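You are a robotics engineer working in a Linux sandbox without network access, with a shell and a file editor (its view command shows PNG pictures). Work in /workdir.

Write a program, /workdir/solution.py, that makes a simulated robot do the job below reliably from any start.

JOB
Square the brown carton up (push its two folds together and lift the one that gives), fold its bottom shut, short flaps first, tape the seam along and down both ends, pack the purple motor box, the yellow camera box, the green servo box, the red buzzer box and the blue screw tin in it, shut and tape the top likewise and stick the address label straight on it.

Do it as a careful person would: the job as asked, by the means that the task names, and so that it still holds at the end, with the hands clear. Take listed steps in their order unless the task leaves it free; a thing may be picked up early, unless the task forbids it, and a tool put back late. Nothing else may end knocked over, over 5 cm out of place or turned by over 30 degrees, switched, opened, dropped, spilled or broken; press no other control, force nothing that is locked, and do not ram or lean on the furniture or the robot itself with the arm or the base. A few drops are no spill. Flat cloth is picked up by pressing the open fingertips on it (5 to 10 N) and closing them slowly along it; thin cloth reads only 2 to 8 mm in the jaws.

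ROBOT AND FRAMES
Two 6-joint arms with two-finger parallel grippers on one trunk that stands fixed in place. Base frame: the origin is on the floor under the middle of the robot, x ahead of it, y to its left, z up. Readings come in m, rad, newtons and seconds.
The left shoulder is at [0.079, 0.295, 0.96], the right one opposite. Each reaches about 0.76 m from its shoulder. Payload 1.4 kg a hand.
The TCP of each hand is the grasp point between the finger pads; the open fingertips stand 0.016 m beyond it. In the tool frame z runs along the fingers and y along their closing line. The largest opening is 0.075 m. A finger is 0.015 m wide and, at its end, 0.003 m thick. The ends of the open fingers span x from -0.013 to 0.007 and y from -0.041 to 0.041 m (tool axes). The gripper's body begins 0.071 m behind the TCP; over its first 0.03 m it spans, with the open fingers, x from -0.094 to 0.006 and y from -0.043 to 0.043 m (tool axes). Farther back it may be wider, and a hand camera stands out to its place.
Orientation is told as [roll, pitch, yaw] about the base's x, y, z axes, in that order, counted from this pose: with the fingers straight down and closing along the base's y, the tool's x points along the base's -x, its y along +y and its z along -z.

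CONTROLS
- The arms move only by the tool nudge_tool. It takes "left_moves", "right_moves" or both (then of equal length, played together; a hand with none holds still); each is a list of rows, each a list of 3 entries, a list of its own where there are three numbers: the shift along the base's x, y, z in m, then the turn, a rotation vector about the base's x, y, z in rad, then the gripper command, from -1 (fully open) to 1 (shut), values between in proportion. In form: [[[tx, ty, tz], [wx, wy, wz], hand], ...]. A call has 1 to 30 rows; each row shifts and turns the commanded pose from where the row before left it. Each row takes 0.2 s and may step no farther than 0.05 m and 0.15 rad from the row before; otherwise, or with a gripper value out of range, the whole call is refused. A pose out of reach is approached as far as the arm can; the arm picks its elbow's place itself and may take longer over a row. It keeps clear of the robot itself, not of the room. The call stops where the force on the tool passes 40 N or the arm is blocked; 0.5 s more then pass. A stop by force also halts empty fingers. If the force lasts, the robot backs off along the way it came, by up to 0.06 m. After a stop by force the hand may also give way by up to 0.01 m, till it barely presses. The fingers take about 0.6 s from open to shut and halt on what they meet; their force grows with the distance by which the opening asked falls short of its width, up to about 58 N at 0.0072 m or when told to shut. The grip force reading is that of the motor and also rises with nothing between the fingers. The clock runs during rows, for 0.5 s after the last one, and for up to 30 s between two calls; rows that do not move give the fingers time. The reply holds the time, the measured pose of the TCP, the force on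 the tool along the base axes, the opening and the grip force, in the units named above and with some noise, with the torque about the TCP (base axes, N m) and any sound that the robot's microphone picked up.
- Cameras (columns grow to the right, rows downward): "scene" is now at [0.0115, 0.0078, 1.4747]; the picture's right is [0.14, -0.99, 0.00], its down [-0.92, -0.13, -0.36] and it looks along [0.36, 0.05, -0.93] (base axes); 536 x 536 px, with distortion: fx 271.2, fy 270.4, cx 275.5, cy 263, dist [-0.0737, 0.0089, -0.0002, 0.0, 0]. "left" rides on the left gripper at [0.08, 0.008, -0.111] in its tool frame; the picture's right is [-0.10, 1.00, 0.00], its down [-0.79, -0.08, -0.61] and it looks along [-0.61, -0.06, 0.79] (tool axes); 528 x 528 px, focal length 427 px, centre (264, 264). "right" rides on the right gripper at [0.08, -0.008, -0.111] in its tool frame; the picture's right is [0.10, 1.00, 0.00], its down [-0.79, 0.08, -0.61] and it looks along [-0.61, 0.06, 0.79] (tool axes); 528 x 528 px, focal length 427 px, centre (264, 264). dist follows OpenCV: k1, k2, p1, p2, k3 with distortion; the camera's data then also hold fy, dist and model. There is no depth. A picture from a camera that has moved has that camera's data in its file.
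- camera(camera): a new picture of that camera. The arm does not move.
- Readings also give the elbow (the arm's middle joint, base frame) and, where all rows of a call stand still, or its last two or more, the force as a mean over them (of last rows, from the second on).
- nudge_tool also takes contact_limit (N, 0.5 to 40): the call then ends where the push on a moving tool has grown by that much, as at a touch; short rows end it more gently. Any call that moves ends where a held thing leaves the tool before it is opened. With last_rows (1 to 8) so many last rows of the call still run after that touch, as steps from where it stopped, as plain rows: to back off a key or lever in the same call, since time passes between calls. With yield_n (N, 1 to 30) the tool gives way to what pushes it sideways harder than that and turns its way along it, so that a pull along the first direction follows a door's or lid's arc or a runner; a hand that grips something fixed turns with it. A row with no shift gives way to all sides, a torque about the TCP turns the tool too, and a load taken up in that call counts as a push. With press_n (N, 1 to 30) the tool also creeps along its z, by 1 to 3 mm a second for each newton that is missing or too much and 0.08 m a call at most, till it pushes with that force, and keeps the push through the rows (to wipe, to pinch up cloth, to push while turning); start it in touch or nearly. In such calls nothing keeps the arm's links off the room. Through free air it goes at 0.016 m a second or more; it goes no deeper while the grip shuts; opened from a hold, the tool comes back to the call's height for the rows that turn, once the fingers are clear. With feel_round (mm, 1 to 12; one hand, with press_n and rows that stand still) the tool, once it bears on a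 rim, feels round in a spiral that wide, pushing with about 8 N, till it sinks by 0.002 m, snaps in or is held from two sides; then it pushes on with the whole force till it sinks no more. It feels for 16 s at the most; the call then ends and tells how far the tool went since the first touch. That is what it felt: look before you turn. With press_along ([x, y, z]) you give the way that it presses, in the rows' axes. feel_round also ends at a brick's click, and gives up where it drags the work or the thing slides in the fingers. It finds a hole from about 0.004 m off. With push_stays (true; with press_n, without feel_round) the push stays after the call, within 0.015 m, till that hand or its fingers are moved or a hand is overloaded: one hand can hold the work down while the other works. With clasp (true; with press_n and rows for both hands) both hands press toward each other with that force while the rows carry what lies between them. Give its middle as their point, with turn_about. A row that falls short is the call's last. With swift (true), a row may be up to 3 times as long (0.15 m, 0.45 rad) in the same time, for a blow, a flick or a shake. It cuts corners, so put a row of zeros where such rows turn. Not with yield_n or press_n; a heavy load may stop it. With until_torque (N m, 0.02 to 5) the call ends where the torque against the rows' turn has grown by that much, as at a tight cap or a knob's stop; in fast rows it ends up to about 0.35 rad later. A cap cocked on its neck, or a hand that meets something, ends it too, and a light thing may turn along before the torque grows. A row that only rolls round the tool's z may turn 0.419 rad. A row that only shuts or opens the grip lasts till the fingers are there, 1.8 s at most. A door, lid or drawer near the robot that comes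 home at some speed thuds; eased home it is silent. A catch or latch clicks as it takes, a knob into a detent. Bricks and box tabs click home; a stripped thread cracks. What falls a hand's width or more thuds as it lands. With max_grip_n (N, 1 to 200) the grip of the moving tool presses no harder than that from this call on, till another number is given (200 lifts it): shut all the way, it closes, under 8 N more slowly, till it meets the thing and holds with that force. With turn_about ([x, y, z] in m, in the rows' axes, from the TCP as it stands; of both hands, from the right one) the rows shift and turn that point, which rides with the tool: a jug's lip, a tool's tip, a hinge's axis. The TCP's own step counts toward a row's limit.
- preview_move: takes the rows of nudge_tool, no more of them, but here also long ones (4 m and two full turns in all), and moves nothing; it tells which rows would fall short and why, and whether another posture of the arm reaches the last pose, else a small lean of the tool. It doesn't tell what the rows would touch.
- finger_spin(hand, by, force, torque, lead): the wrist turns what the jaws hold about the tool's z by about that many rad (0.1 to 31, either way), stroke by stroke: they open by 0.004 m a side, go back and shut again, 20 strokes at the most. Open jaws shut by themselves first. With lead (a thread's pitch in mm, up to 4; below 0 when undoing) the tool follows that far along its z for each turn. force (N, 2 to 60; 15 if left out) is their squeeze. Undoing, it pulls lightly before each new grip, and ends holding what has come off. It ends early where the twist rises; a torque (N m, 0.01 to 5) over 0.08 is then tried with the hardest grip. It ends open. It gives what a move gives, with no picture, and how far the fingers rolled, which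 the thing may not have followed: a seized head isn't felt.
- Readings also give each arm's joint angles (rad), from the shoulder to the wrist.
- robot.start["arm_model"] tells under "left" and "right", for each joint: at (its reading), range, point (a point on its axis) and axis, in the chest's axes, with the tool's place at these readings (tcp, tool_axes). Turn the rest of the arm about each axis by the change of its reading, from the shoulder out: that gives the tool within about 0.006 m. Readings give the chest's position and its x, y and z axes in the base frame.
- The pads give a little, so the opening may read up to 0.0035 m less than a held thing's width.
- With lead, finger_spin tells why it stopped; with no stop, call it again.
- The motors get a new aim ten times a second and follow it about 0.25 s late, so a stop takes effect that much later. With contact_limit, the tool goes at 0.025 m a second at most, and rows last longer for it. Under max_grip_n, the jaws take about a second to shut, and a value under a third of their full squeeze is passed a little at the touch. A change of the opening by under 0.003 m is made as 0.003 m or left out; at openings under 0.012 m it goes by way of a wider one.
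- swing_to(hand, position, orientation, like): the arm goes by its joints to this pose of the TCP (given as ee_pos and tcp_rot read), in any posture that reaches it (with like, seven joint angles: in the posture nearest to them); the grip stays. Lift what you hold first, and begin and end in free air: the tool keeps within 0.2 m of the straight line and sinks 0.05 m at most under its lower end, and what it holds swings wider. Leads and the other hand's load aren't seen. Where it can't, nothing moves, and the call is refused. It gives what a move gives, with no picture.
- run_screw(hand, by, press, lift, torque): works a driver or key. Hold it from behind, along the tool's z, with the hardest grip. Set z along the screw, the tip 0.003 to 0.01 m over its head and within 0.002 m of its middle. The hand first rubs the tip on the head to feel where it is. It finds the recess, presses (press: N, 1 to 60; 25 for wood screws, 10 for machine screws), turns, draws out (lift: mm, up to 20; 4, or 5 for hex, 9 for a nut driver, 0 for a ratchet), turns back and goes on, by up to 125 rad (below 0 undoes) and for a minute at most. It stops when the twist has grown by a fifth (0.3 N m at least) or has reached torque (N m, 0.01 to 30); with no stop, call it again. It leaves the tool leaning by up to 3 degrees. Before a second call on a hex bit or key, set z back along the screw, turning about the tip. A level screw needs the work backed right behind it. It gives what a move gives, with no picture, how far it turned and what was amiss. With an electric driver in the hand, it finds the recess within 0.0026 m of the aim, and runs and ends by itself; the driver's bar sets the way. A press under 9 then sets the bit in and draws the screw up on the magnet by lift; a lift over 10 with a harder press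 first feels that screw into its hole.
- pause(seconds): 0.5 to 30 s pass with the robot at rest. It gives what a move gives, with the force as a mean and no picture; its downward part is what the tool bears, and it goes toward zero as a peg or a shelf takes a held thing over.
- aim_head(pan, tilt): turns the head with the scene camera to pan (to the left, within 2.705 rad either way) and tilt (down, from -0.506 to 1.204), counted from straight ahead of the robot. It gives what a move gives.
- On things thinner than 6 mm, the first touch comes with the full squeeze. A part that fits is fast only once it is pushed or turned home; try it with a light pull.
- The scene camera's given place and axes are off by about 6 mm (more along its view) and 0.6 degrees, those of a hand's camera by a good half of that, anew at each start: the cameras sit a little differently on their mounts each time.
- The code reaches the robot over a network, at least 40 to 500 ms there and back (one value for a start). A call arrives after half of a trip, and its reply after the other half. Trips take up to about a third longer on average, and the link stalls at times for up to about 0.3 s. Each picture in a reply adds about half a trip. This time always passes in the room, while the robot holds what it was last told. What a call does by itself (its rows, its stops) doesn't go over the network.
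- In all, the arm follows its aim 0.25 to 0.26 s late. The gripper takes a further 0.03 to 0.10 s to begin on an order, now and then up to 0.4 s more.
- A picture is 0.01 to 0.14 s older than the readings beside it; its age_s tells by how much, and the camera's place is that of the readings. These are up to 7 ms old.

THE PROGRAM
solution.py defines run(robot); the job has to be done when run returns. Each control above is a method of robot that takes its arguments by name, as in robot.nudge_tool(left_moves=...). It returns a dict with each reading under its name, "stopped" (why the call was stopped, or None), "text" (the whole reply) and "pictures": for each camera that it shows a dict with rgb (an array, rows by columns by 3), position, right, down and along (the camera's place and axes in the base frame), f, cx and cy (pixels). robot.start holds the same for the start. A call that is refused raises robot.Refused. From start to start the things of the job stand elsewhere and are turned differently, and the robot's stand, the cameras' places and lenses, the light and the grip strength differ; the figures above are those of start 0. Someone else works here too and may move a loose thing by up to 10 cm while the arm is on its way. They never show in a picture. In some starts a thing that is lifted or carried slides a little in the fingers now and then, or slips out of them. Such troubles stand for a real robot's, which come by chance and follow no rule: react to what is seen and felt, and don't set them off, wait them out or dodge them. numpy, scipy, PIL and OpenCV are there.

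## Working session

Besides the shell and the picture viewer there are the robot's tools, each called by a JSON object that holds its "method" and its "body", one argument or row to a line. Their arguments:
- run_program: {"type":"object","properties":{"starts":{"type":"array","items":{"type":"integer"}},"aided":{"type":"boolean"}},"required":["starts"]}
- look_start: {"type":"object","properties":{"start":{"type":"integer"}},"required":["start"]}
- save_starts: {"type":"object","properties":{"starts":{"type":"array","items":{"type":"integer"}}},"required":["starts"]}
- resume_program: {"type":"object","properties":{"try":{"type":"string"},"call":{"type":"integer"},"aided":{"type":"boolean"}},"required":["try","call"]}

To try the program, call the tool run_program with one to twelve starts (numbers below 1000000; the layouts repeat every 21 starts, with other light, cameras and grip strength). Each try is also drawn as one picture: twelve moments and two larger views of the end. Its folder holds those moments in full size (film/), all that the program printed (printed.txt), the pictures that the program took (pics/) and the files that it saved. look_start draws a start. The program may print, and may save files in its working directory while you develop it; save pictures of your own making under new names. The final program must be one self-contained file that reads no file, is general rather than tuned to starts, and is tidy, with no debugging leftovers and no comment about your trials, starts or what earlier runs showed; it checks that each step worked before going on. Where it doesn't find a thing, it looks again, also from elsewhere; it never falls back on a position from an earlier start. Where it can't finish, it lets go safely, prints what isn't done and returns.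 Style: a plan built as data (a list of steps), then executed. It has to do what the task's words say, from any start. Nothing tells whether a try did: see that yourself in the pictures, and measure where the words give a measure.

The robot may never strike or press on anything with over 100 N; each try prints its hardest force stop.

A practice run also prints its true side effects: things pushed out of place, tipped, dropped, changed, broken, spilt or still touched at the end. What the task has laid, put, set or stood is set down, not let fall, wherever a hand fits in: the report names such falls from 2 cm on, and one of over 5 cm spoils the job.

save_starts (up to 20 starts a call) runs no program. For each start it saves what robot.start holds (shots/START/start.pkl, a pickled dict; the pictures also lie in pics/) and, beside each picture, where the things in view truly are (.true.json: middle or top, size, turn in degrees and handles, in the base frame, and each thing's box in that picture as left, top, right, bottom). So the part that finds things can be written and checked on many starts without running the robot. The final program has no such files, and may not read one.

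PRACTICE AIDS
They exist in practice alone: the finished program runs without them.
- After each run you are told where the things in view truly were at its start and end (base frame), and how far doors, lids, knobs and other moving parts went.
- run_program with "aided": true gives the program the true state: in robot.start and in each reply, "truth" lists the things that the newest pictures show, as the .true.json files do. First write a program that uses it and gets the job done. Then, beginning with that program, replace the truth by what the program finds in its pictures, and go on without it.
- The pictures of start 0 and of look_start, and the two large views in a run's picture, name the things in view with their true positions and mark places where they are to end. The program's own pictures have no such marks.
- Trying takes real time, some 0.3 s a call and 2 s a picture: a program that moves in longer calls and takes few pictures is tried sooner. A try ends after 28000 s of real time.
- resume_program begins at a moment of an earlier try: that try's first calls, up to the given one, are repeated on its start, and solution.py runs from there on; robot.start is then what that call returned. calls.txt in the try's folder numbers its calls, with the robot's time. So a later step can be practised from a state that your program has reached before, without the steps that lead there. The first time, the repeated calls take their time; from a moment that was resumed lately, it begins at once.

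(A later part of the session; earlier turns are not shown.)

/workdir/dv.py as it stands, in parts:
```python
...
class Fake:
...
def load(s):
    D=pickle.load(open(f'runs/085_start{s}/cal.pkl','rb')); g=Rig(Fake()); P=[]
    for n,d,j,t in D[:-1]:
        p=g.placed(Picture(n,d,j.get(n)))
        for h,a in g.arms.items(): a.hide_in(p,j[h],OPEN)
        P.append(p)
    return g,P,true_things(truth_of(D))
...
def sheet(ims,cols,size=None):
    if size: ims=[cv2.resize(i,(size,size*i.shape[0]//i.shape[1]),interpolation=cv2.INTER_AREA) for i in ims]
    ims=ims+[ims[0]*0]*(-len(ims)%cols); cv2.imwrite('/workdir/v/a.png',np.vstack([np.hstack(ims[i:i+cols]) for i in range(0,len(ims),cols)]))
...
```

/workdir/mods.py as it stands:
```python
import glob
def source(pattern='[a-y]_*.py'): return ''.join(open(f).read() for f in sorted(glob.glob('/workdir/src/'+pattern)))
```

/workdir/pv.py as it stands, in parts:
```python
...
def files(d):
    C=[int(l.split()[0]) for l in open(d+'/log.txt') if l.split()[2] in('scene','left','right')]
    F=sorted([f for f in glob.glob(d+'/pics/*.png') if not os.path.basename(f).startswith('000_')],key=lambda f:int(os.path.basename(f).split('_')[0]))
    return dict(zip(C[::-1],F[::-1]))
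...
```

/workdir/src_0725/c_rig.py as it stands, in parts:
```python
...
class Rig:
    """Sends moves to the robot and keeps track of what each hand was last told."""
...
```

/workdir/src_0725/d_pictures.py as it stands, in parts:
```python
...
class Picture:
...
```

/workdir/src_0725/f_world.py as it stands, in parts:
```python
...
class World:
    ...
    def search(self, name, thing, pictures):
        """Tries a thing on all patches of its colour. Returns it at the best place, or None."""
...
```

```bash
cd /workdir && grep -n "see\|T " runs/100_start49/printed.txt | head -48 | cut -c1-150; sed -n 45,135p runs/100_start49/log.txt | cut -c1-170
```

```text
2:   see 45 mine 0.559,0.135,72 sk2 fl[0 0 0 0] | true [0.553, 0.138] 73 
3:   see 87 mine 0.568,0.147,73 sk2 fl[0 0 0 0] | true [0.562, 0.15] 73 
4:   see 129 mine 0.579,0.156,71 sk2 fl[0 0 0 0] | true [0.572, 0.159] 72 
5:   T 129 no room because of the purple motor box and the green servo box ['square_up:1778', 'slide_carton:1700', 'need_room:1304']
6:   see 161 mine 0.579,0.156,71 sk2 fl[0 0 0 0] | true [0.572, 0.159] 72 
7:   see 203 mine 0.592,0.164,70 sk2 fl[0 0 0 0] | true [0.586, 0.166] 70 
8:   see 245 mine 0.606,0.172,67 sk2 fl[0 0 0 0] | true [0.6, 0.175] 68 
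9:   see 260 mine 0.510,0.117,80 sk2 fl[0 0 0 0] | true [0.504, 0.12] 80 LW2
10:   see 302 mine 0.521,0.129,79 sk2 fl[0 0 0 0] | true [0.514, 0.132] 79 LW2
11:   see 344 mine 0.532,0.138,78 sk2 fl[0 0 0 0] | true [0.526, 0.14] 78 LW2
12:   see 386 mine 0.544,0.146,77 sk2 fl[0 0 0 0] | true [0.538, 0.148] 77 LW2
13:   see 401 mine 0.512,0.123,84 sk2 fl[0 0 0 0] | true [0.506, 0.126] 84 LW2
14:   see 453 mine 0.522,0.133,84 sk2 fl[0 0 0 0] | true [0.516, 0.136] 84 LW2
15:   see 495 mine 0.533,0.142,82 sk2 fl[0 0 0 0] | true [0.527, 0.144] 82 LW2
16:   see 537 mine 0.547,0.151,79 sk2 fl[0 0 0 0] | true [0.541, 0.153] 79 LW2
17:   see 552 mine 0.512,0.124,85 sk2 fl[0 0 0 0] | true [0.505, 0.126] 85 LW2
18:   T 602 the carton does not stay square ['square_up:1780']
20:   see 606 mine 0.522,0.134,84 sk2 fl[0 0 0 0] | true [0.516, 0.137] 84 LW2
21:   see 648 mine 0.532,0.143,82 sk2 fl[0 0 0 0] | true [0.526, 0.146] 82 LW2
22:   see 690 mine 0.545,0.152,79 sk2 fl[0 0 0 0] | true [0.539, 0.155] 80 LW2
23:   see 705 mine 0.513,0.129,85 sk2 fl[0 0 0 0] | true [0.506, 0.131] 85 LW2
24:   see 747 mine 0.523,0.138,84 sk2 fl[0 0 0 0] | true [0.517, 0.141] 84 LW2
25:   see 789 mine 0.536,0.149,81 sk2 fl[0 0 0 0] | true [0.529, 0.151] 81 LW2
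26:   see 831 mine 0.548,0.158,79 sk2 fl[0 0 0 0] | true [0.542, 0.161] 79 LW2
27:   see 846 mine 0.504,0.125,88 sk2 fl[0 0 0 0] | true [0.498, 0.127] 88 LW2
28:   see 898 mine 0.514,0.137,87 sk2 fl[0 0 0 0] | true [0.507, 0.139] 87 LW2
29:   see 940 mine 0.526,0.168,85 sk2 fl[0 0 0 0] | true [0.519, 0.171] 85 LW2
30:   see 982 mine 0.538,0.184,84 sk2 fl[0 0 0 0] | true [0.531, 0.187] 84 LW2
31:   see 997 mine 0.509,0.126,87 sk2 fl[0 0 0 0] | true [0.502, 0.128] 87 LW2
32:   T 1047 the carton does not stay square ['square_up:1780']
34:   see 1051 mine 0.518,0.136,86 sk3 fl[0 0 0 0] | true [0.512, 0.139] 86 LW3
35:   see 1093 mine 0.529,0.144,83 sk2 fl[0 0 0 0] | true [0.522, 0.147] 83 LW2
36:   see 1135 mine 0.540,0.155,81 sk2 fl[0 0 0 0] | true [0.534, 0.158] 81 LW2
37:   see 1150 mine 0.515,0.125,84 sk2 fl[0 0 0 0] | true [0.509, 0.128] 84 LW2
38:   see 1192 mine 0.527,0.133,83 sk2 fl[0 0 0 0] | true [0.521, 0.136] 83 LW2
39:   see 1234 mine 0.538,0.143,81 sk2 fl[0 0 0 0] | true [0.531, 0.145] 81 LW2
40:   see 1276 mine 0.547,0.153,79 sk2 fl[0 0 0 0] | true [0.541, 0.156] 79 LW2
41:   see 1291 mine 0.513,0.125,85 sk1 fl[0 0 0 0] | true [0.506, 0.128] 85 LW2
42:   see 1343 mine 0.523,0.134,84 sk4 fl[0 0 0 0] | true [0.517, 0.136] 84 LW4
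43:   see 1385 mine 0.538,0.166,82 sk2 fl[0 0 0 0] | true [0.531, 0.169] 82 LW2
44:   see 1400 mine 0.514,0.127,85 sk2 fl[0 0 0 0] | true [0.507, 0.13] 85 LW2
45:   see 1450 mine 0.521,0.137,88 sk52 fl[0 0 0 0] | true [0.514, 0.14] 89 LW51
46:   T 1450 no room because of the yellow camera box and the green servo box ['square_up:1777', 'push_carton:1756', 'need_room:1304']
47:   see 1482 mine 0.520,0.137,88 sk52 fl[0 0 0 0] | true [0.514, 0.14] 89 LW51
48:   see 1500 mine 0.515,0.030,87 sk46 fl[0 0 0 0] | true [0.51, 0.032] 88 BW134 RW46
49:   see 1526 mine 0.515,0.029,88 sk92 fl[0 0 0 0] | true [0.51, 0.031] 88 RW92 LW92
51:   see 1526 mine 0.515,0.029,88 sk92 fl[0 0 0 0] | true [0.51, 0.031] 88 RW92 LW92
52:   see 1537 mine 0.415,0.063,99 sk93 fl[-1  1 -6  3] | true 0.408,0.065,0.860,98 up-1.00 LW87 BB-6
45 0 scene square_up:1768/look:1391   
46 144 19 approach_carton:1432/travel_both:1328 lF[0 0 2] o0.0 424.9,160.3,28.5 rF[1 0 3] o0.0 488.9,-134.9,47.8  
47 0 scene approach_carton:1433/confirm:1411   
48 0 left approach_carton:1433/confirm:1411   
49 147 2 hold_flap_down:1604/follow:549 lF[-3  1  2] o0.0 450.2,153.6,16.5  
50 148 1 hold_flap_down:1604/follow:549 lF[-3  1  3] o0.0 452.8,152.0,12.6  
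51 151 7 hold_flap_down:1605/press_down:1592 lF[-3  1  7] o0.0 458.6,151.1,8.8  
52 154 11 hold_flap_down:1605/press_down:1594 lF[3 0 3] o0.0 456.1,149.6,8.0  
53 157 12 lift_fold:1638/hold_flap_down:1606 lF[ 4 -1 -3] o0.0 428.7,160.5,15.2  
54 158 2 lift_fold:1638/hold_flap_down:1612 lF[-2  2  4] o0.0 430.0,159.3,8.4  
55 160 1 lift_fold:1638/hold_flap_down:1612 lF[-3  2  2] o0.0 431.0,158.6,9.0  
56 161 1 lift_fold:1638/hold_flap_down:1612 lF[-2  1  3] o0.0 435.7,157.6,9.0  
57 162 1 lift_fold:1638/hold_flap_down:1612 lF[-2  2  2] o0.0 440.2,155.6,10.4  
58 163 1 lift_fold:1638/hold_flap_down:1612 lF[-3  1  3] o0.0 440.6,155.9,7.7  
59 165 6 hold_flap_down:1613/press_down:1592 lF[-3  1  3] o0.0 445.7,155.2,1.2  
60 168 12 hold_flap_down:1613/press_down:1594 lF[-4  2 10] o0.0 444.8,155.2,-0.7  
61 170 4 lift_fold:1638/hold_flap_down:1610 lF[ 2 -1 -3] o0.0 438.5,156.2,5.0  
62 171 2 lift_fold:1638/hold_flap_down:1612 lF[ 2 -1 -4] o0.0 427.5,159.7,4.0  
63 173 1 lift_fold:1638/hold_flap_down:1612 lF[ 0  0 -4] o0.0 432.2,157.4,9.5  
64 174 1 lift_fold:1638/hold_flap_down:1612 lF[-2  1  1] o0.0 436.7,156.3,11.6  
65 175 1 lift_fold:1638/hold_flap_down:1612 lF[-3  1  2] o0.0 437.4,157.0,8.5  
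66 176 1 lift_fold:1638/hold_flap_down:1612 lF[-3  0  2] o0.0 443.6,155.8,9.7  
67 178 6 hold_flap_down:1613/press_down:1592 lF[-2  1  3] o0.0 443.1,156.3,-0.2  
68 182 12 hold_flap_down:1613/press_down:1594 lF[-2  1  8] o0.0 440.9,155.1,-3.1  
69 183 4 lift_fold:1638/hold_flap_down:1610 lF[ 3 -2 -3] o0.0 436.4,157.9,5.6  
70 185 2 lift_fold:1638/hold_flap_down:1612 lF[ 3  0 -4] o0.0 425.8,161.7,3.8  
71 186 1 lift_fold:1638/hold_flap_down:1612 lF[ 0  1 -4] o0.0 432.4,158.4,9.9  
72 187 1 lift_fold:1638/hold_flap_down:1612 lF[-3  2  3] o0.0 437.0,156.7,11.8  
73 188 1 lift_fold:1638/hold_flap_down:1612 lF[-2  1  2] o0.0 437.9,156.3,9.3  
74 190 1 lift_fold:1638/hold_flap_down:1612 lF[-3  0  3] o0.0 441.5,155.7,8.0  
75 192 6 hold_flap_down:1613/press_down:1592 lF[-3  1  4] o0.0 445.6,154.8,0.8  
76 195 11 hold_flap_down:1613/press_down:1594 lF[-1  0  5] o0.0 441.1,155.5,-2.9  
77 196 4 lift_fold:1640/follow:549 rF[-1  0  2] o0.0 488.0,-135.9,17.1  
78 198 2 lift_fold:1640/follow:549 rF[-2 -2  2] o0.0 490.9,-129.6,4.5  
79 199 3 square_up:1775/lift_fold:1644 rF[-4 -2  2] o0.0 501.1,-107.3,6.4  
80 201 3 square_up:1775/lift_fold:1644 rF[ 3  0 -2] o0.0 499.9,-106.1,22.9  
81 203 4 square_up:1775/lift_fold:1644 rF[ 0  0 -3] o0.0 505.8,-95.7,49.7  
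82 204 4 square_up:1775/lift_fold:1644 rF[ 0 -1 -3] o0.0 508.9,-85.5,72.7  
83 0 left square_up:1775/lift_fold:1647   
84 208 10 square_up:1775/lift_fold:1654 rF[ 4  2 -3] o0.0 473.4,-136.6,48.2  
85 210 6 square_up:1775/lift_fold:1655 lF[ 3  0 -3] o0.0 428.3,157.6,41.2  
86 215 19 park:1337/travel_both:1328 lF[-1 -1 -3] o0.0 341.3,422.4,295.8 rF[-1  0 -3] o0.0 341.9,-418.3,294.7  
87 0 scene square_up:1768/look:1391   
88 222 19 approach_carton:1432/travel_both:1328 lF[0 0 2] o0.0 433.6,172.6,29.6 rF[-2  0  2] o0.0 482.9,-119.1,46.6  
89 0 scene approach_carton:1433/confirm:1411   
90 0 left approach_carton:1433/confirm:1411   
91 225 2 hold_flap_down:1604/follow:549 lF[-3  1  4] o0.0 459.6,165.5,17.0  
92 226 1 hold_flap_down:1604/follow:549 lF[-4  1  2] o0.0 461.4,165.8,12.8  
93 228 6 hold_flap_down:1605/press_down:1592 lF[-5  2  7] o0.0 468.9,162.9,8.3  
94 231 10 hold_flap_down:1605/press_down:1594 lF[2 0 2] o0.0 466.8,162.4,7.8  
95 234 12 lift_fold:1638/hold_flap_down:1606 lF[ 3  0 -3] o0.0 437.7,172.4,15.4  
96 236 2 lift_fold:1638/hold_flap_down:1612 lF[-3  2  3] o0.0 439.5,170.3,8.1  
97 237 1 lift_fold:1638/hold_flap_down:1612 lF[-2  1  2] o0.0 440.4,170.0,8.1  
98 238 1 lift_fold:1638/hold_flap_down:1612 lF[-2  0  2] o0.0 445.5,169.7,8.7  
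99 239 1 lift_fold:1638/hold_flap_down:1612 lF[-3  1  2] o0.0 447.6,169.1,8.3  
100 240 1 lift_fold:1638/hold_flap_down:1612 lF[-3  1  3] o0.0 451.9,166.9,10.1  
101 242 6 hold_flap_down:1613/press_down:1592 lF[-4  2  2] o0.0 454.2,168.7,-1.5  
102 245 11 hold_flap_down:1613/press_down:1594 lF[-4  2 12] o0.0 452.3,167.4,-3.6  
103 247 4 lift_fold:1638/hold_flap_down:1610 lF[ 3 -2 -3] o0.0 449.1,169.3,4.5  
104 248 2 lift_fold:1638/hold_flap_down:1612 lF[ 3 -1 -3] o0.0 436.9,172.7,2.7  
105 250 1 lift_fold:1638/hold_flap_down:1612 lF[ 0  0 -4] o0.0 442.0,170.6,9.3  
106 251 1 lift_fold:1638/hold_flap_down:1612 lF[-3  1  2] o0.0 445.5,169.9,11.0  
107 252 1 lift_fold:1638/hold_flap_down:1612 lF[-3  2  2] o0.0 447.6,168.0,9.4  
108 253 1 lift_fold:1638/hold_flap_down:1612 lF[-3  2  1] o0.0 451.4,167.4,8.9  
109 255 6 hold_flap_down:1613/press_down:1592 lF[-2  1  2] o0.0 453.6,168.6,-1.0  
110 258 11 hold_flap_down:1613/press_down:1594 lF[-4  0 13] o0.0 452.0,168.4,-3.9  
111 260 4 lift_fold:1638/hold_flap_down:1610 lF[ 3 -1 -2] o0.0 447.6,170.6,3.5  
112 261 2 lift_fold:1638/hold_flap_down:1612 lF[ 2  0 -3] o0.0 435.9,175.0,1.6  
113 262 1 lift_fold:1638/hold_flap_down:1612 lF[ 1  0 -3] o0.0 442.9,169.3,9.8  
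114 264 1 lift_fold:1638/hold_flap_down:1612 lF[-2  1  0] o0.0 444.0,170.1,9.7  
115 265 1 lift_fold:1638/hold_flap_down:1612 lF[-3  1  2] o0.0 448.7,168.0,10.1  
116 266 1 lift_fold:1638/hold_flap_down:1612 lF[-4  1  2] o0.0 450.6,168.2,8.4  
117 268 6 hold_flap_down:1613/press_down:1592 lF[-2  1  3] o0.0 455.3,168.7,0.2  
118 271 11 hold_flap_down:1613/press_down:1594 lF[-4  2 10] o0.0 450.9,167.3,-3.5  
119 273 4 lift_fold:1640/follow:549 rF[0 0 2] o0.0 483.5,-118.4,17.1  
120 274 2 lift_fold:1640/follow:549 rF[-4 -1  2] o0.0 485.4,-113.3,2.5  
121 276 3 square_up:1775/lift_fold:1644 rF[-5 -2  1] o0.0 498.1,-91.0,3.7  
122 278 3 square_up:1775/lift_fold:1644 rF[ 4  2 -3] o0.0 494.6,-90.8,21.1  
123 279 3 square_up:1775/lift_fold:1644 rF[ 4  0 -3] o0.0 498.0,-80.5,44.4  
124 281 4 square_up:1775/lift_fold:1644 rF[ 0 -1 -3] o0.0 503.3,-68.1,69.5  
125 0 left square_up:1775/lift_fold:1647   
126 284 10 square_up:1775/lift_fold:1654 rF[ 4  1 -2] o0.0 477.2,-115.0,53.4  
127 286 6 square_up:1775/lift_fold:1655 lF[ 2  0 -3] o0.0 438.0,171.4,38.5  
128 291 19 park:1337/travel_both:1328 lF[ 0  0 -2] o0.0 341.8,423.4,293.5 rF[ 0  0 -2] o0.0 340.5,-420.4,295.5  
129 0 scene square_up:1768/look:1391   
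130 298 13 pick:2131/travel:1317 rF[-6 -2  0] o69.9 421.0,-128.4,67.7  
131 0 right pick:2132/confirm:1411   
132 0 scene pick:2132/confirm:1411   
133 301 3 pick:2133/follow:549 rF[-1  0  1] o69.9 422.0,-129.2,39.0  
134 302 3 pick:2133/follow:549 rF[-1  0  2] o69.9 424.9,-129.0,5.7  
135 304 1 pick:2133/follow:549 rF[-1  0  3] o69.9 425.7,-128.9,5.0  
```

```bash
cd /workdir && sed -n 695,745p runs/100_start31/log.txt | cut -c1-170; ls runs/100_start31/film runs/100_start31/pics | tail -32 | tr '\n' ' '
```

```text
695 0 scene lay_gun_crosswise:2444/look:1391   
696 1224 18 lay_label:2689/travel:1317 lF[ 2 -1 10] o31.5 433.0,209.9,90.0  
697 0 left lay_label:2690/confirm:1411   
698 0 scene lay_label:2690/confirm:1411   
699 1225 1 lay_label:2691/follow:549 lF[ 4 -2  4] o31.2 427.7,212.5,91.4  
700 1226 3 lay_label:2691/follow:549 lF[-7  2 18] o30.6 438.5,230.4,89.0  
701 1227 3 lay_label:2691/follow:549 lF[-7  4 19] o30.4 453.8,234.1,84.9  
702 1228 2 lay_label:2691/follow:549 lF[-7  4 21] o31.9 464.8,239.1,81.8  
703 1230 2 lay_label:2691/follow:549 lF[-5  6 20] o31.9 472.5,244.1,80.0  
704 1231 4 stick_label:2738/lay_label:2692 lF[-5  6 22] o0.2 473.9,243.5,82.1  
705 1232 2 lay_label:2693/follow:549 lF[ 4 -1  7] o0.2 470.2,239.4,84.1  
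706 1234 3 lay_label:2693/follow:549 lF[ 2  0 -3] o0.2 449.6,243.2,84.4  {'heard': 'thud'}
707 1235 6 lay_label:2693/follow:549 lF[ 1  0 -4] o0.2 447.0,233.1,123.5  
708 1237 5 lay_label:2693/follow:549 lF[ 0  1 -3] o0.2 435.4,227.2,154.4  
709 1239 6 lay_label:2693/follow:549 lF[ 1  1 -3] o0.2 426.1,224.7,193.5  
710 1242 10 lay_label:2698/travel:1317 lF[0 0 3] o0.2 439.0,45.1,191.9  
711 1243 3 lay_label:2700/follow:549 lF[ 0 -1  3] o0.2 438.3,45.7,170.6  
712 1244 2 lay_label:2700/follow:549 lF[-2  3  3] o0.2 439.8,44.2,162.0  
713 1245 2 lay_label:2700/follow:549 lF[1 1 2] o0.2 439.9,42.9,151.3  
714 1246 3 lay_label:2700/follow:549 lF[ 0 -1  3] o0.2 430.7,45.6,134.8  
715 1247 2 lay_label:2700/follow:549 lF[0 0 2] o0.2 425.4,48.4,120.2  
716 1248 2 lay_label:2700/follow:549 lF[0 0 3] o0.2 423.9,50.2,109.4  
717 1249 1 lay_label:2700/follow:549 lF[0 0 3] o0.2 423.3,49.6,103.9  
718 1254 18 lay_label:2701/travel:1317 rF[-3 -1  0] o0.0 494.0,19.3,121.2  
719 1254 1 lay_label:2702/dab:2678 rF[-1 -1  2] o0.0 491.1,18.8,107.7  
720 1256 5 dab:2680/press:553 rF[-3 -1  7] o0.0 493.2,16.4,96.5  
721 1257 3 stick_label:2738/lay_label:2703 rF[-1 -1 -3] o0.0 496.0,21.0,114.6  
722 1258 2 lay_label:2704/dab:2678 rF[ 8  3 -1] o0.0 457.0,30.2,102.0  
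723 1260 5 dab:2680/press:553 rF[-8 -3  7] o0.0 463.3,28.8,96.0  
724 1262 4 stick_label:2738/lay_label:2705 lF[-1  1  3] o14.3 423.7,50.2,103.5  
725 1262 2 lay_label:2706/follow:549 lF[ 2  0 -4] o14.3 416.6,52.5,109.2  
726 1264 2 lay_label:2706/follow:549 lF[ 2 -1 -3] o14.3 408.1,57.2,109.9  
727 1264 2 lay_label:2706/follow:549 lF[ 2  0 -3] o14.3 399.6,59.7,113.0  
728 1266 2 lay_label:2706/follow:549 lF[ 2 -1 -4] o14.3 386.4,66.7,115.9  
729 1267 5 lay_label:2706/follow:549 lF[ 3 -2 -4] o14.3 370.0,70.7,151.6  
730 1268 3 stick_label:2738/lay_label:2707 rF[ 0  1 -3] o0.0 465.1,33.4,114.2  
731 1274 23 park:1337/travel_both:1328 lF[ 0  0 -3] o14.3 340.5,423.9,293.3 rF[-2  1 -3] o0.0 340.3,-418.4,296.7  
732 0 scene find_label:2724/look:1391   
733 1279 16 press_label:2717/travel:1317 rF[0 0 4] o0.0 456.6,0.4,119.3  
734 1280 1 press_label:2719/dab:2678 rF[0 0 1] o0.0 455.0,0.2,105.6  
735 1282 6 dab:2680/press:553 rF[-5 -3 11] o0.0 453.9,-2.0,96.2  
736 1284 5 stick_label:2741/press_label:2720 rF[-5 -3  0] o0.0 475.6,25.5,120.8  
737 1284 1 press_label:2719/dab:2678 rF[ 0 -1  3] o0.0 471.5,23.0,105.3  
738 1286 6 dab:2680/press:553 rF[-6 -4 14] o0.0 469.3,18.3,95.9  
739 1288 5 stick_label:2741/press_label:2720 rF[-5 -4 -1] o0.0 491.1,47.0,122.2  
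740 1289 1 press_label:2719/dab:2678 rF[1 0 2] o0.0 487.2,44.0,106.9  
741 1290 6 dab:2680/press:553 rF[-6 -3 10] o0.0 486.0,39.5,95.8  
742 1292 4 stick_label:2741/press_label:2720 rF[-5 -3  0] o0.0 498.0,43.1,119.7  
743 1293 1 press_label:2719/dab:2678 rF[ 0 -1  2] o0.0 494.4,40.3,105.8  
744 1295 6 dab:2680/press:553 rF[-6 -3 10] o0.0 492.7,37.9,95.8  
745 1296 5 stick_label:2741/press_label:2720 rF[6 2 0] o0.0 490.4,13.7,113.6  
669_left.json 669_left.png 670_right.json 670_right.png 720_right.json 720_right.png 721_scene.json 721_scene.png 728_scene.json 728_scene.png 730_left.json 730_left.png 731_scene.json 731_scene.png 765_scene.json 765_scene.png 814_scene.json 814_scene.png 816_right.json 816_right.png 817_scene.json 817_scene.png 823_right.json 823_right.png 824_scene.json 824_scene.png 826_right.json 826_right.png 827_scene.json 827_scene.png 834_scene.json 834_scene.png 
```

```bash
cd /workdir && cat pv.py | head -30; python pv.py 100_start31 3 520 695 697 698 732 779 800
```

```text
"""pv.py [run] cols size call[:x,y,w] ... : montage of the pictures taken at these calls"""
import sys,glob,cv2,numpy as np,os
def files(d):
    C=[int(l.split()[0]) for l in open(d+'/log.txt') if l.split()[2] in('scene','left','right')]
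    F=sorted([f for f in glob.glob(d+'/pics/*.png') if not os.path.basename(f).startswith('000_')],key=lambda f:int(os.path.basename(f).split('_')[0]))
    return dict(zip(C[::-1],F[::-1]))
if __name__=='__main__':
    a=sys.argv[1:]; d=sorted(glob.glob('/workdir/runs/*'))[-1]
    if '_' in a[0]: d='/workdir/runs/'+a.pop(0)
    cols,size=int(a[0]),int(a[1]); M=files(d); I=[]
    for t in a[2:]:
        c,*r=t.split(':'); im=cv2.imread(M[int(c)])
        if r: x,y,w=map(int,r[0].split(',')); im=im[y:y+w,x:x+w]
        im=cv2.resize(im,(size,size),interpolation=cv2.INTER_CUBIC); cv2.putText(im,c,(4,18),0,0.6,(255,255,255),2); I.append(im)
    I+=[I[0]*0]*(-len(I)%cols); cv2.imwrite('/workdir/v/a.png',np.vstack([np.hstack(I[i:i+cols]) for i in range(0,len(I),cols)]))Traceback (most recent call last):
  File "/workdir/pv.py", line 12, in <module>
    c,*r=t.split(':'); im=cv2.imread(M[int(c)])
                                     ~^^^^^^^^
KeyError: 779
```

View /workdir/v/a.png

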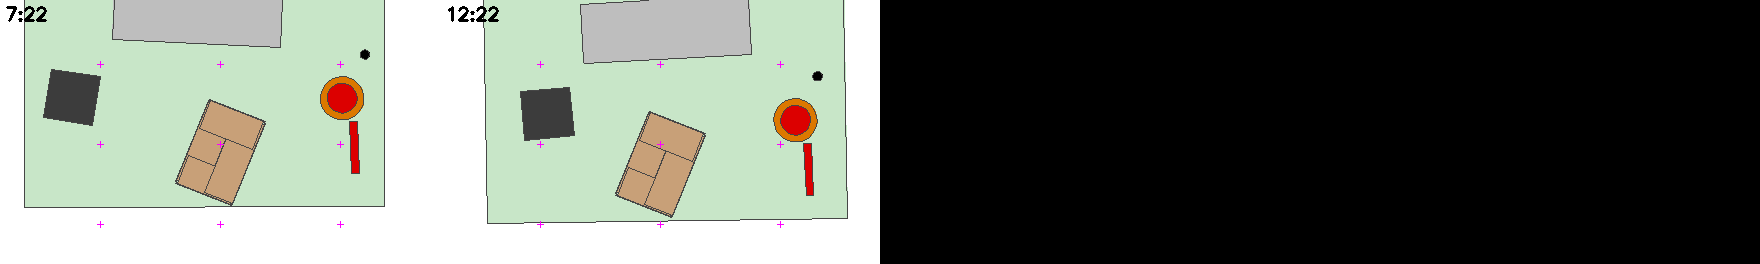

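```bash
cd /workdir && awk '$1>690 && ($3=="scene"||$3=="left"||$3=="right"){printf "%s%s ",$1,substr($3,1,1)}' runs/100_start31/log.txt; python pv.py 100_start31 3 520 695:120,150,300 697 698:120,150,300 732:120,150,300 780:120,150,300 800:120,150,300; sed -n 746,781p runs/100_start31/log.txt | cut -c1-130
```

```text
695s 697l 698s 732s 780s 782r 783s 789r 790s 792r 793s 800s 746 1297 1 press_label:2719/dab:2678 rF[0 1 3] o0.0 490.7,13.3,104.8  
747 1299 6 dab:2680/press:553 rF[-6 -4 10] o0.0 488.7,11.3,95.8  
748 1301 5 stick_label:2741/press_label:2720 rF[ 6  3 -1] o0.0 487.6,-13.3,114.6  
749 1301 1 press_label:2719/dab:2678 rF[0 0 2] o0.0 487.3,-12.4,105.5  
750 1303 6 dab:2680/press:553 rF[ 0  0 10] o0.0 485.2,-15.4,96.3  
751 1305 4 stick_label:2741/press_label:2720 rF[-6 -1  0] o0.0 497.3,-12.1,120.4  
752 1306 1 press_label:2719/dab:2678 rF[0 1 2] o0.0 494.4,-15.0,104.7  
753 1307 6 dab:2680/press:553 rF[-3 -2  8] o0.0 491.2,-17.1,96.3  
754 1309 5 stick_label:2741/press_label:2720 rF[-6 -3  0] o0.0 513.9,9.4,121.0  
755 1310 1 press_label:2719/dab:2678 rF[ 0 -1  2] o0.0 508.8,6.9,105.7  
756 1312 6 dab:2680/press:553 rF[-6 -3 11] o0.0 510.0,2.0,95.9  
757 1313 5 stick_label:2741/press_label:2720 rF[-6 -3 -1] o0.0 530.7,30.7,122.0  
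758 1314 1 press_label:2719/dab:2678 rF[-2 -1  2] o0.0 525.9,28.9,106.5  
759 1316 6 dab:2680/press:553 rF[ 0  0 10] o0.0 524.5,22.4,95.4  
760 1317 4 stick_label:2741/press_label:2720 rF[-7 -3 -1] o0.0 537.8,27.5,121.9  
761 1318 1 press_label:2719/dab:2678 rF[-1  0  1] o0.0 533.6,25.0,106.5  
762 1320 6 dab:2680/press:553 rF[ 4  1 10] o0.0 530.2,21.4,95.3  
763 1321 5 stick_label:2741/press_label:2720 rF[7 2 0] o0.0 530.0,-3.0,113.9  
764 1322 1 press_label:2719/dab:2678 rF[0 0 2] o0.0 529.7,-2.5,106.4  
765 1324 6 dab:2680/press:553 rF[-6 -2  8] o0.0 527.6,-6.2,95.4  
766 1326 5 stick_label:2741/press_label:2720 rF[ 6  3 -1] o0.0 526.8,-29.3,114.2  
767 1326 1 press_label:2719/dab:2678 rF[0 0 2] o0.0 527.4,-29.2,106.3  
768 1328 6 dab:2680/press:553 rF[ 3  1 10] o0.0 522.9,-31.6,95.7  
769 1330 4 stick_label:2741/press_label:2720 rF[-5 -1  0] o0.0 536.1,-29.6,121.3  
770 1330 1 press_label:2719/dab:2678 rF[0 0 2] o0.0 532.9,-30.9,107.5  
771 1332 6 dab:2680/press:553 rF[-7 -1  8] o0.0 529.5,-34.6,95.3  
772 1334 5 stick_label:2741/press_label:2720 rF[-7 -3  1] o0.0 553.3,-6.1,123.0  
773 1335 1 press_label:2719/dab:2678 rF[-1 -1  2] o0.0 547.9,-8.3,107.7  
774 1337 6 dab:2680/press:553 rF[ 2  0 10] o0.0 547.7,-14.5,95.5  
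775 1338 5 stick_label:2741/press_label:2720 rF[-8 -3  0] o0.0 571.0,15.5,124.1  
776 1339 1 press_label:2719/dab:2678 rF[0 0 2] o0.0 565.3,13.0,108.2  
777 1341 6 dab:2680/press:553 rF[ 4  1 10] o0.0 563.0,6.6,95.3  
778 1342 3 stick_label:2741/press_label:2720 rF[ 1  0 -2] o0.0 569.7,11.6,115.0  
779 1347 19 park:1339/travel:1317 rF[ 2 -2  3] o0.0 341.1,-418.1,298.2  
780 0 scene find_label:2724/look:1391   
781 1351 12 take_gun:2382/travel:1317 rF[-7  2  1] o49.9 488.4,-434.8,83.6  
```

View /workdir/v/a.png

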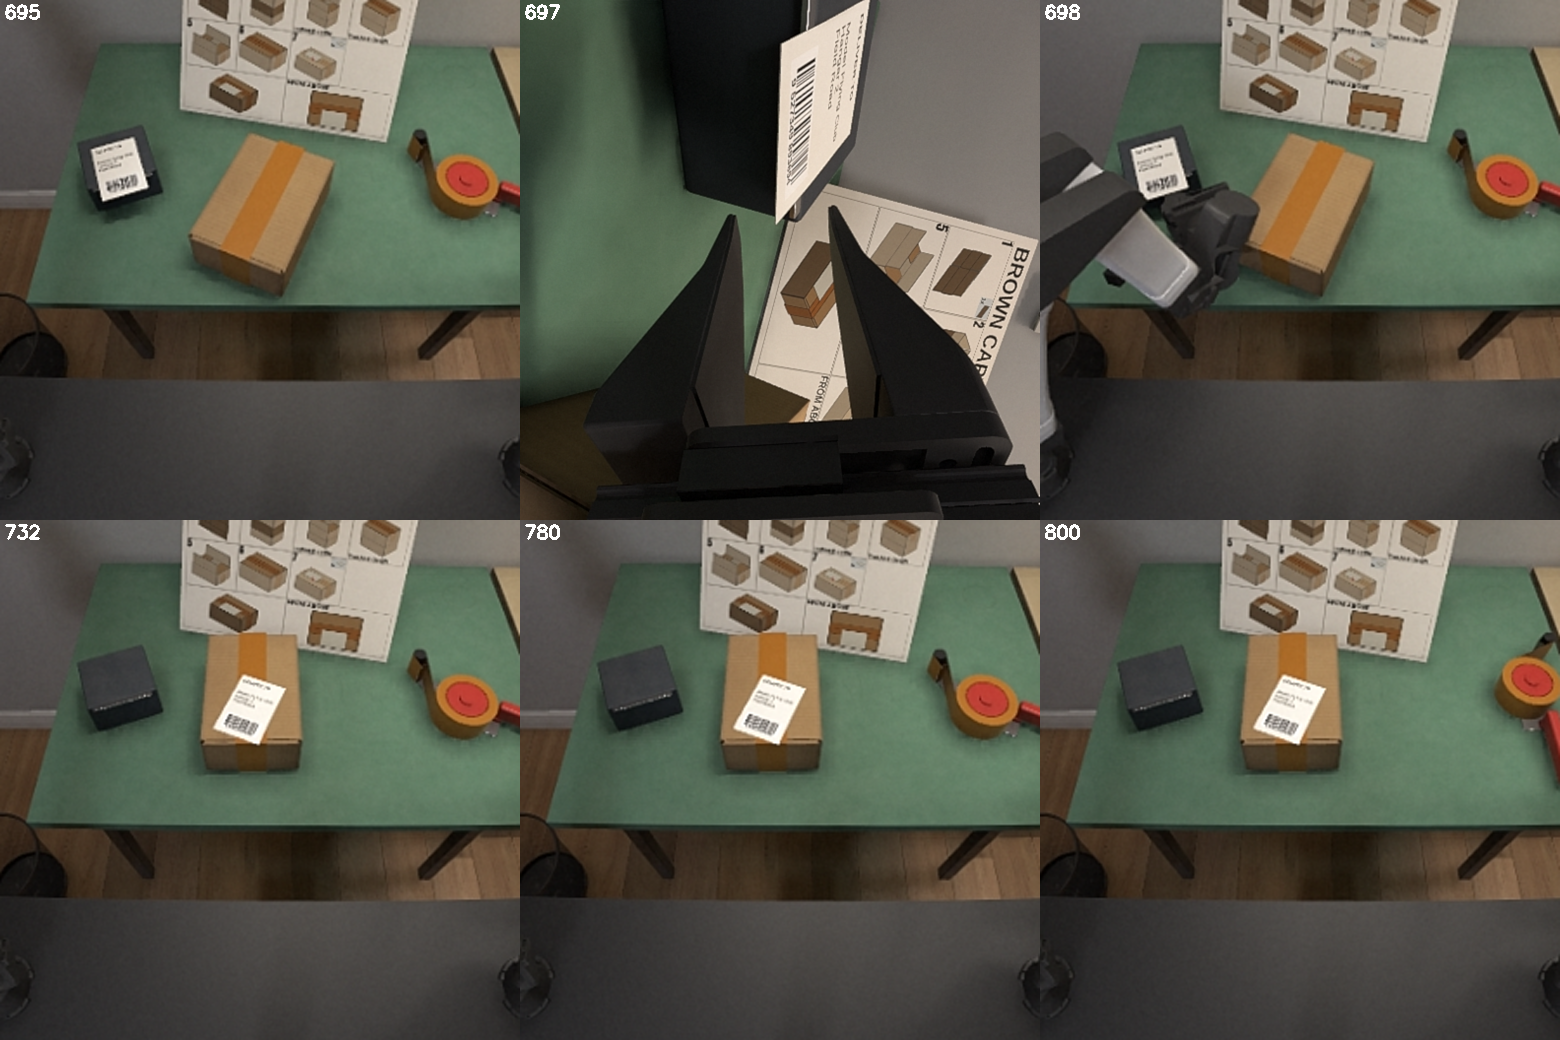

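```bash
cd /workdir && awk '$3=="left" && $4~/lift_fold/ && $4~/square_up/{printf "%s ",$1}' runs/100_start49/log.txt; echo; for s in 31 36 38; do awk '$3=="left" && $4~/lift_fold/ && $4~/square_up/{printf "%s ",$1}' runs/100_start$s/log.txt; echo; done
cat > t64.py <<'E'
import sys,re,glob
for d in sys.argv[1:]:
    print(d); out=[]
    for l in open('runs/'+d+'/log.txt'):
        w=l.split()
        if 'press_down' in l or (w[2]=='left' and w[3].startswith('square_up')):
            if w[2]=='left': print(w[0],' '.join(out)); out=[]; continue
            m=re.search(r'lF\[(.*?)\] o\S+ (\S+)',l); F=m[1].split(); z=m[2].split(',')
            out.append(f"{z[2]}({F[2]})"+('|' if len(out)%2 else ''))
E
python t64.py 100_start49 100_start31 100_start36 100_start38
```

```text
83 125 199 241 298 340 382 439 491 533 590 644 686 743 785 827 884 936 978 1035 1089 1131 1188 1230 1272 1329 1381 1438 
92 
102 144 
101 
100_start49
83 8.8(7) 8.0(3)| 1.2(3) -0.7(10)| -0.2(3) -3.1(8)| 0.8(4) -2.9(5)|
125 8.3(7) 7.8(2)| -1.5(2) -3.6(12)| -1.0(2) -3.9(13)| 0.2(3) -3.5(10)|
199 8.4(7) 7.2(3)| -1.7(4) -4.3(21)| -0.2(4) -3.6(12)| -0.6(2) -3.8(14)|
241 8.3(8) 7.1(3)| -1.3(3) -4.1(17)| -1.7(6) -4.3(20)| -0.7(3) -4.0(17)|
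298 8.4(8) 7.6(3)| -0.4(3) -3.0(16)| -0.2(3) -3.5(16)| 0.0(3) -3.3(14)|
340 9.1(8) 7.9(4)| -0.4(4) -3.2(23)| 0.4(3) -3.6(21)| -1.3(13) -4.1(31)|
382 8.2(10) 7.3(4)| 0.7(3) -3.6(15)| -0.6(3) -3.9(20)| -1.2(3) -4.1(22)|
439 8.6(9) 7.0(4)| -1.5(7) -5.3(32)| -1.6(9) -5.2(31)| -1.7(13) -5.7(32)|
491 7.8(11) 7.4(8)| 0.3(3) -3.9(18)| -0.1(3) -4.0(19)| 0.4(2) -3.7(16)|
533 7.9(10) 7.2(6)| 0.6(3) -3.5(13)| 0.4(2) -3.6(15)| -1.1(4) -4.1(20)|
590 9.0(9) 7.5(3)| -0.1(3) -2.2(15)| 0.0(4) -2.7(14)| -0.5(3) -3.7(21)|
644 8.2(11) 7.7(5)| 0.8(3) -1.6(13)| 0.1(3) -3.4(11)| 0.9(4) -3.8(17)|
686 8.0(10) 7.1(6)| 0.4(3) -3.6(15)| -0.5(2) -3.9(18)| -0.9(3) -3.6(16)|
743 8.1(11) 7.4(6)| 1.3(2) -3.4(12)| 1.2(2) -3.3(14)| 1.4(3) -3.3(12)|
785 8.2(10) 7.6(5)| -0.1(3) -3.6(16)| 1.0(2) -3.4(14)| 0.8(3) -3.7(16)|
827 8.3(10) 7.3(4)| -0.6(2) -3.6(17)| -0.7(3) -3.9(21)| 0.6(2) -3.4(15)|
884 8.8(9) 7.3(4)| -0.7(4) -3.9(24)| 0.1(3) -3.4(15)| -1.3(3) -3.6(20)|
936 8.0(11) 7.8(6)| 1.2(3) -2.3(12)| 1.2(2) -3.2(10)| 1.0(2) -1.8(14)|
978 8.0(11) 7.3(6)| 0.2(4) -2.2(18)| 0.5(2) -3.4(15)| 0.0(3) -3.3(16)|
1035 8.8(9) 7.2(4)| -1.2(4) -4.2(29)| -1.5(5) -4.3(29)| -2.0(13) -5.5(30)|
1089 8.0(11) 7.6(6)| 0.3(3) -2.2(16)| -0.1(2) -2.9(18)| 1.0(3) -3.7(15)|
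1131 8.1(10) 7.2(6)| 0.3(2) -2.4(14)| 0.0(3) -3.6(15)| -0.2(2) -3.7(16)|
1188 8.6(8) 7.2(4)| 0.3(4) -2.5(16)| -1.4(9) -3.9(28)| -1.3(5) -3.8(22)|
1230 8.4(10) 7.7(4)| 0.6(5) -1.5(13)| -0.2(3) -2.4(11)| 0.2(2) -3.2(9)|
1272 8.4(10) 7.9(4)| 0.7(4) -1.0(11)| 1.0(2) -3.4(10)| 0.9(2) -3.2(8)|
1329 8.8(8) 7.3(6)| 1.4(5) -1.3(15)| -0.4(5) -2.9(13)| -1.5(9) -3.9(26)|
1381 8.1(10) 7.6(4)| 1.1(6) -1.0(16)| 1.1(5) -0.7(12)| 0.9(4) -1.4(15)|
1438 8.2(9) 7.7(6)| 1.2(4) -1.1(13)| 1.5(3) -1.4(10)| 0.9(2) -2.0(15)|
100_start31
92 10.8(8) 10.5(5)| 4.2(4) 2.4(7)| 5.4(2) 2.7(6)| 4.5(2) 2.5(8)|
100_start36
102 8.2(7) 7.6(2)| 6.6(10) -2.9(1)| 1.4(3) -3.0(-1)| 1.9(2) -3.2(2)|
144 7.8(9) 7.5(2)| 0.6(4) -0.3(5)| 0.5(5) -0.9(8)| 0.8(5) -0.3(3)|
100_start38
101 9.3(8) 8.6(6)| 3.7(2) 1.1(4)| 2.5(3) 0.8(5)| 3.0(3) 0.9(1)|
```

```bash
cd /workdir && cat > t65.py <<'E'
from dv import *
I=[]
for run,c in (('100_start49',298),('100_start49',1381),('100_start49',1438),('100_start31',92),('100_start36',102),('100_start36',144)):
    f=pv.files('/workdir/runs/'+run)[c]; d=json.load(open(f[:-4]+'.json')); im=cv2.imread(f)
    p=Picture('left',dict(d,rgb=im),None); e=Rig(Fake()).eye['left']; R=p.R@e[1].T; print(run,c,R[:,2].round(2),R[:,0].round(2))
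    im=cv2.resize(im[170:420,140:390],(520,520),interpolation=cv2.INTER_CUBIC); im=np.clip((im/255.)**0.6*255,0,255).astype(np.uint8); cv2.putText(im,f'{run[-2:]}:{c}',(4,18),0,0.6,(255,255,255),2); I.append(im)
sheet(I,3)
E
python t65.py
```

```text
100_start49 298 [ 0.6  -0.1  -0.79] [0.19 0.98 0.03]
100_start49 1381 [ 0.56 -0.01 -0.83] [0.11 0.99 0.06]
100_start49 1438 [ 0.56  0.01 -0.83] [0.08 0.99 0.06]
100_start31 92 [ 0.58 -0.01 -0.81] [-0.09  0.99 -0.08]
100_start36 102 [ 0.55 -0.06 -0.83] [0.14 0.99 0.02]
100_start36 144 [ 0.5  -0.02 -0.87] [0.15 0.99 0.06]
```

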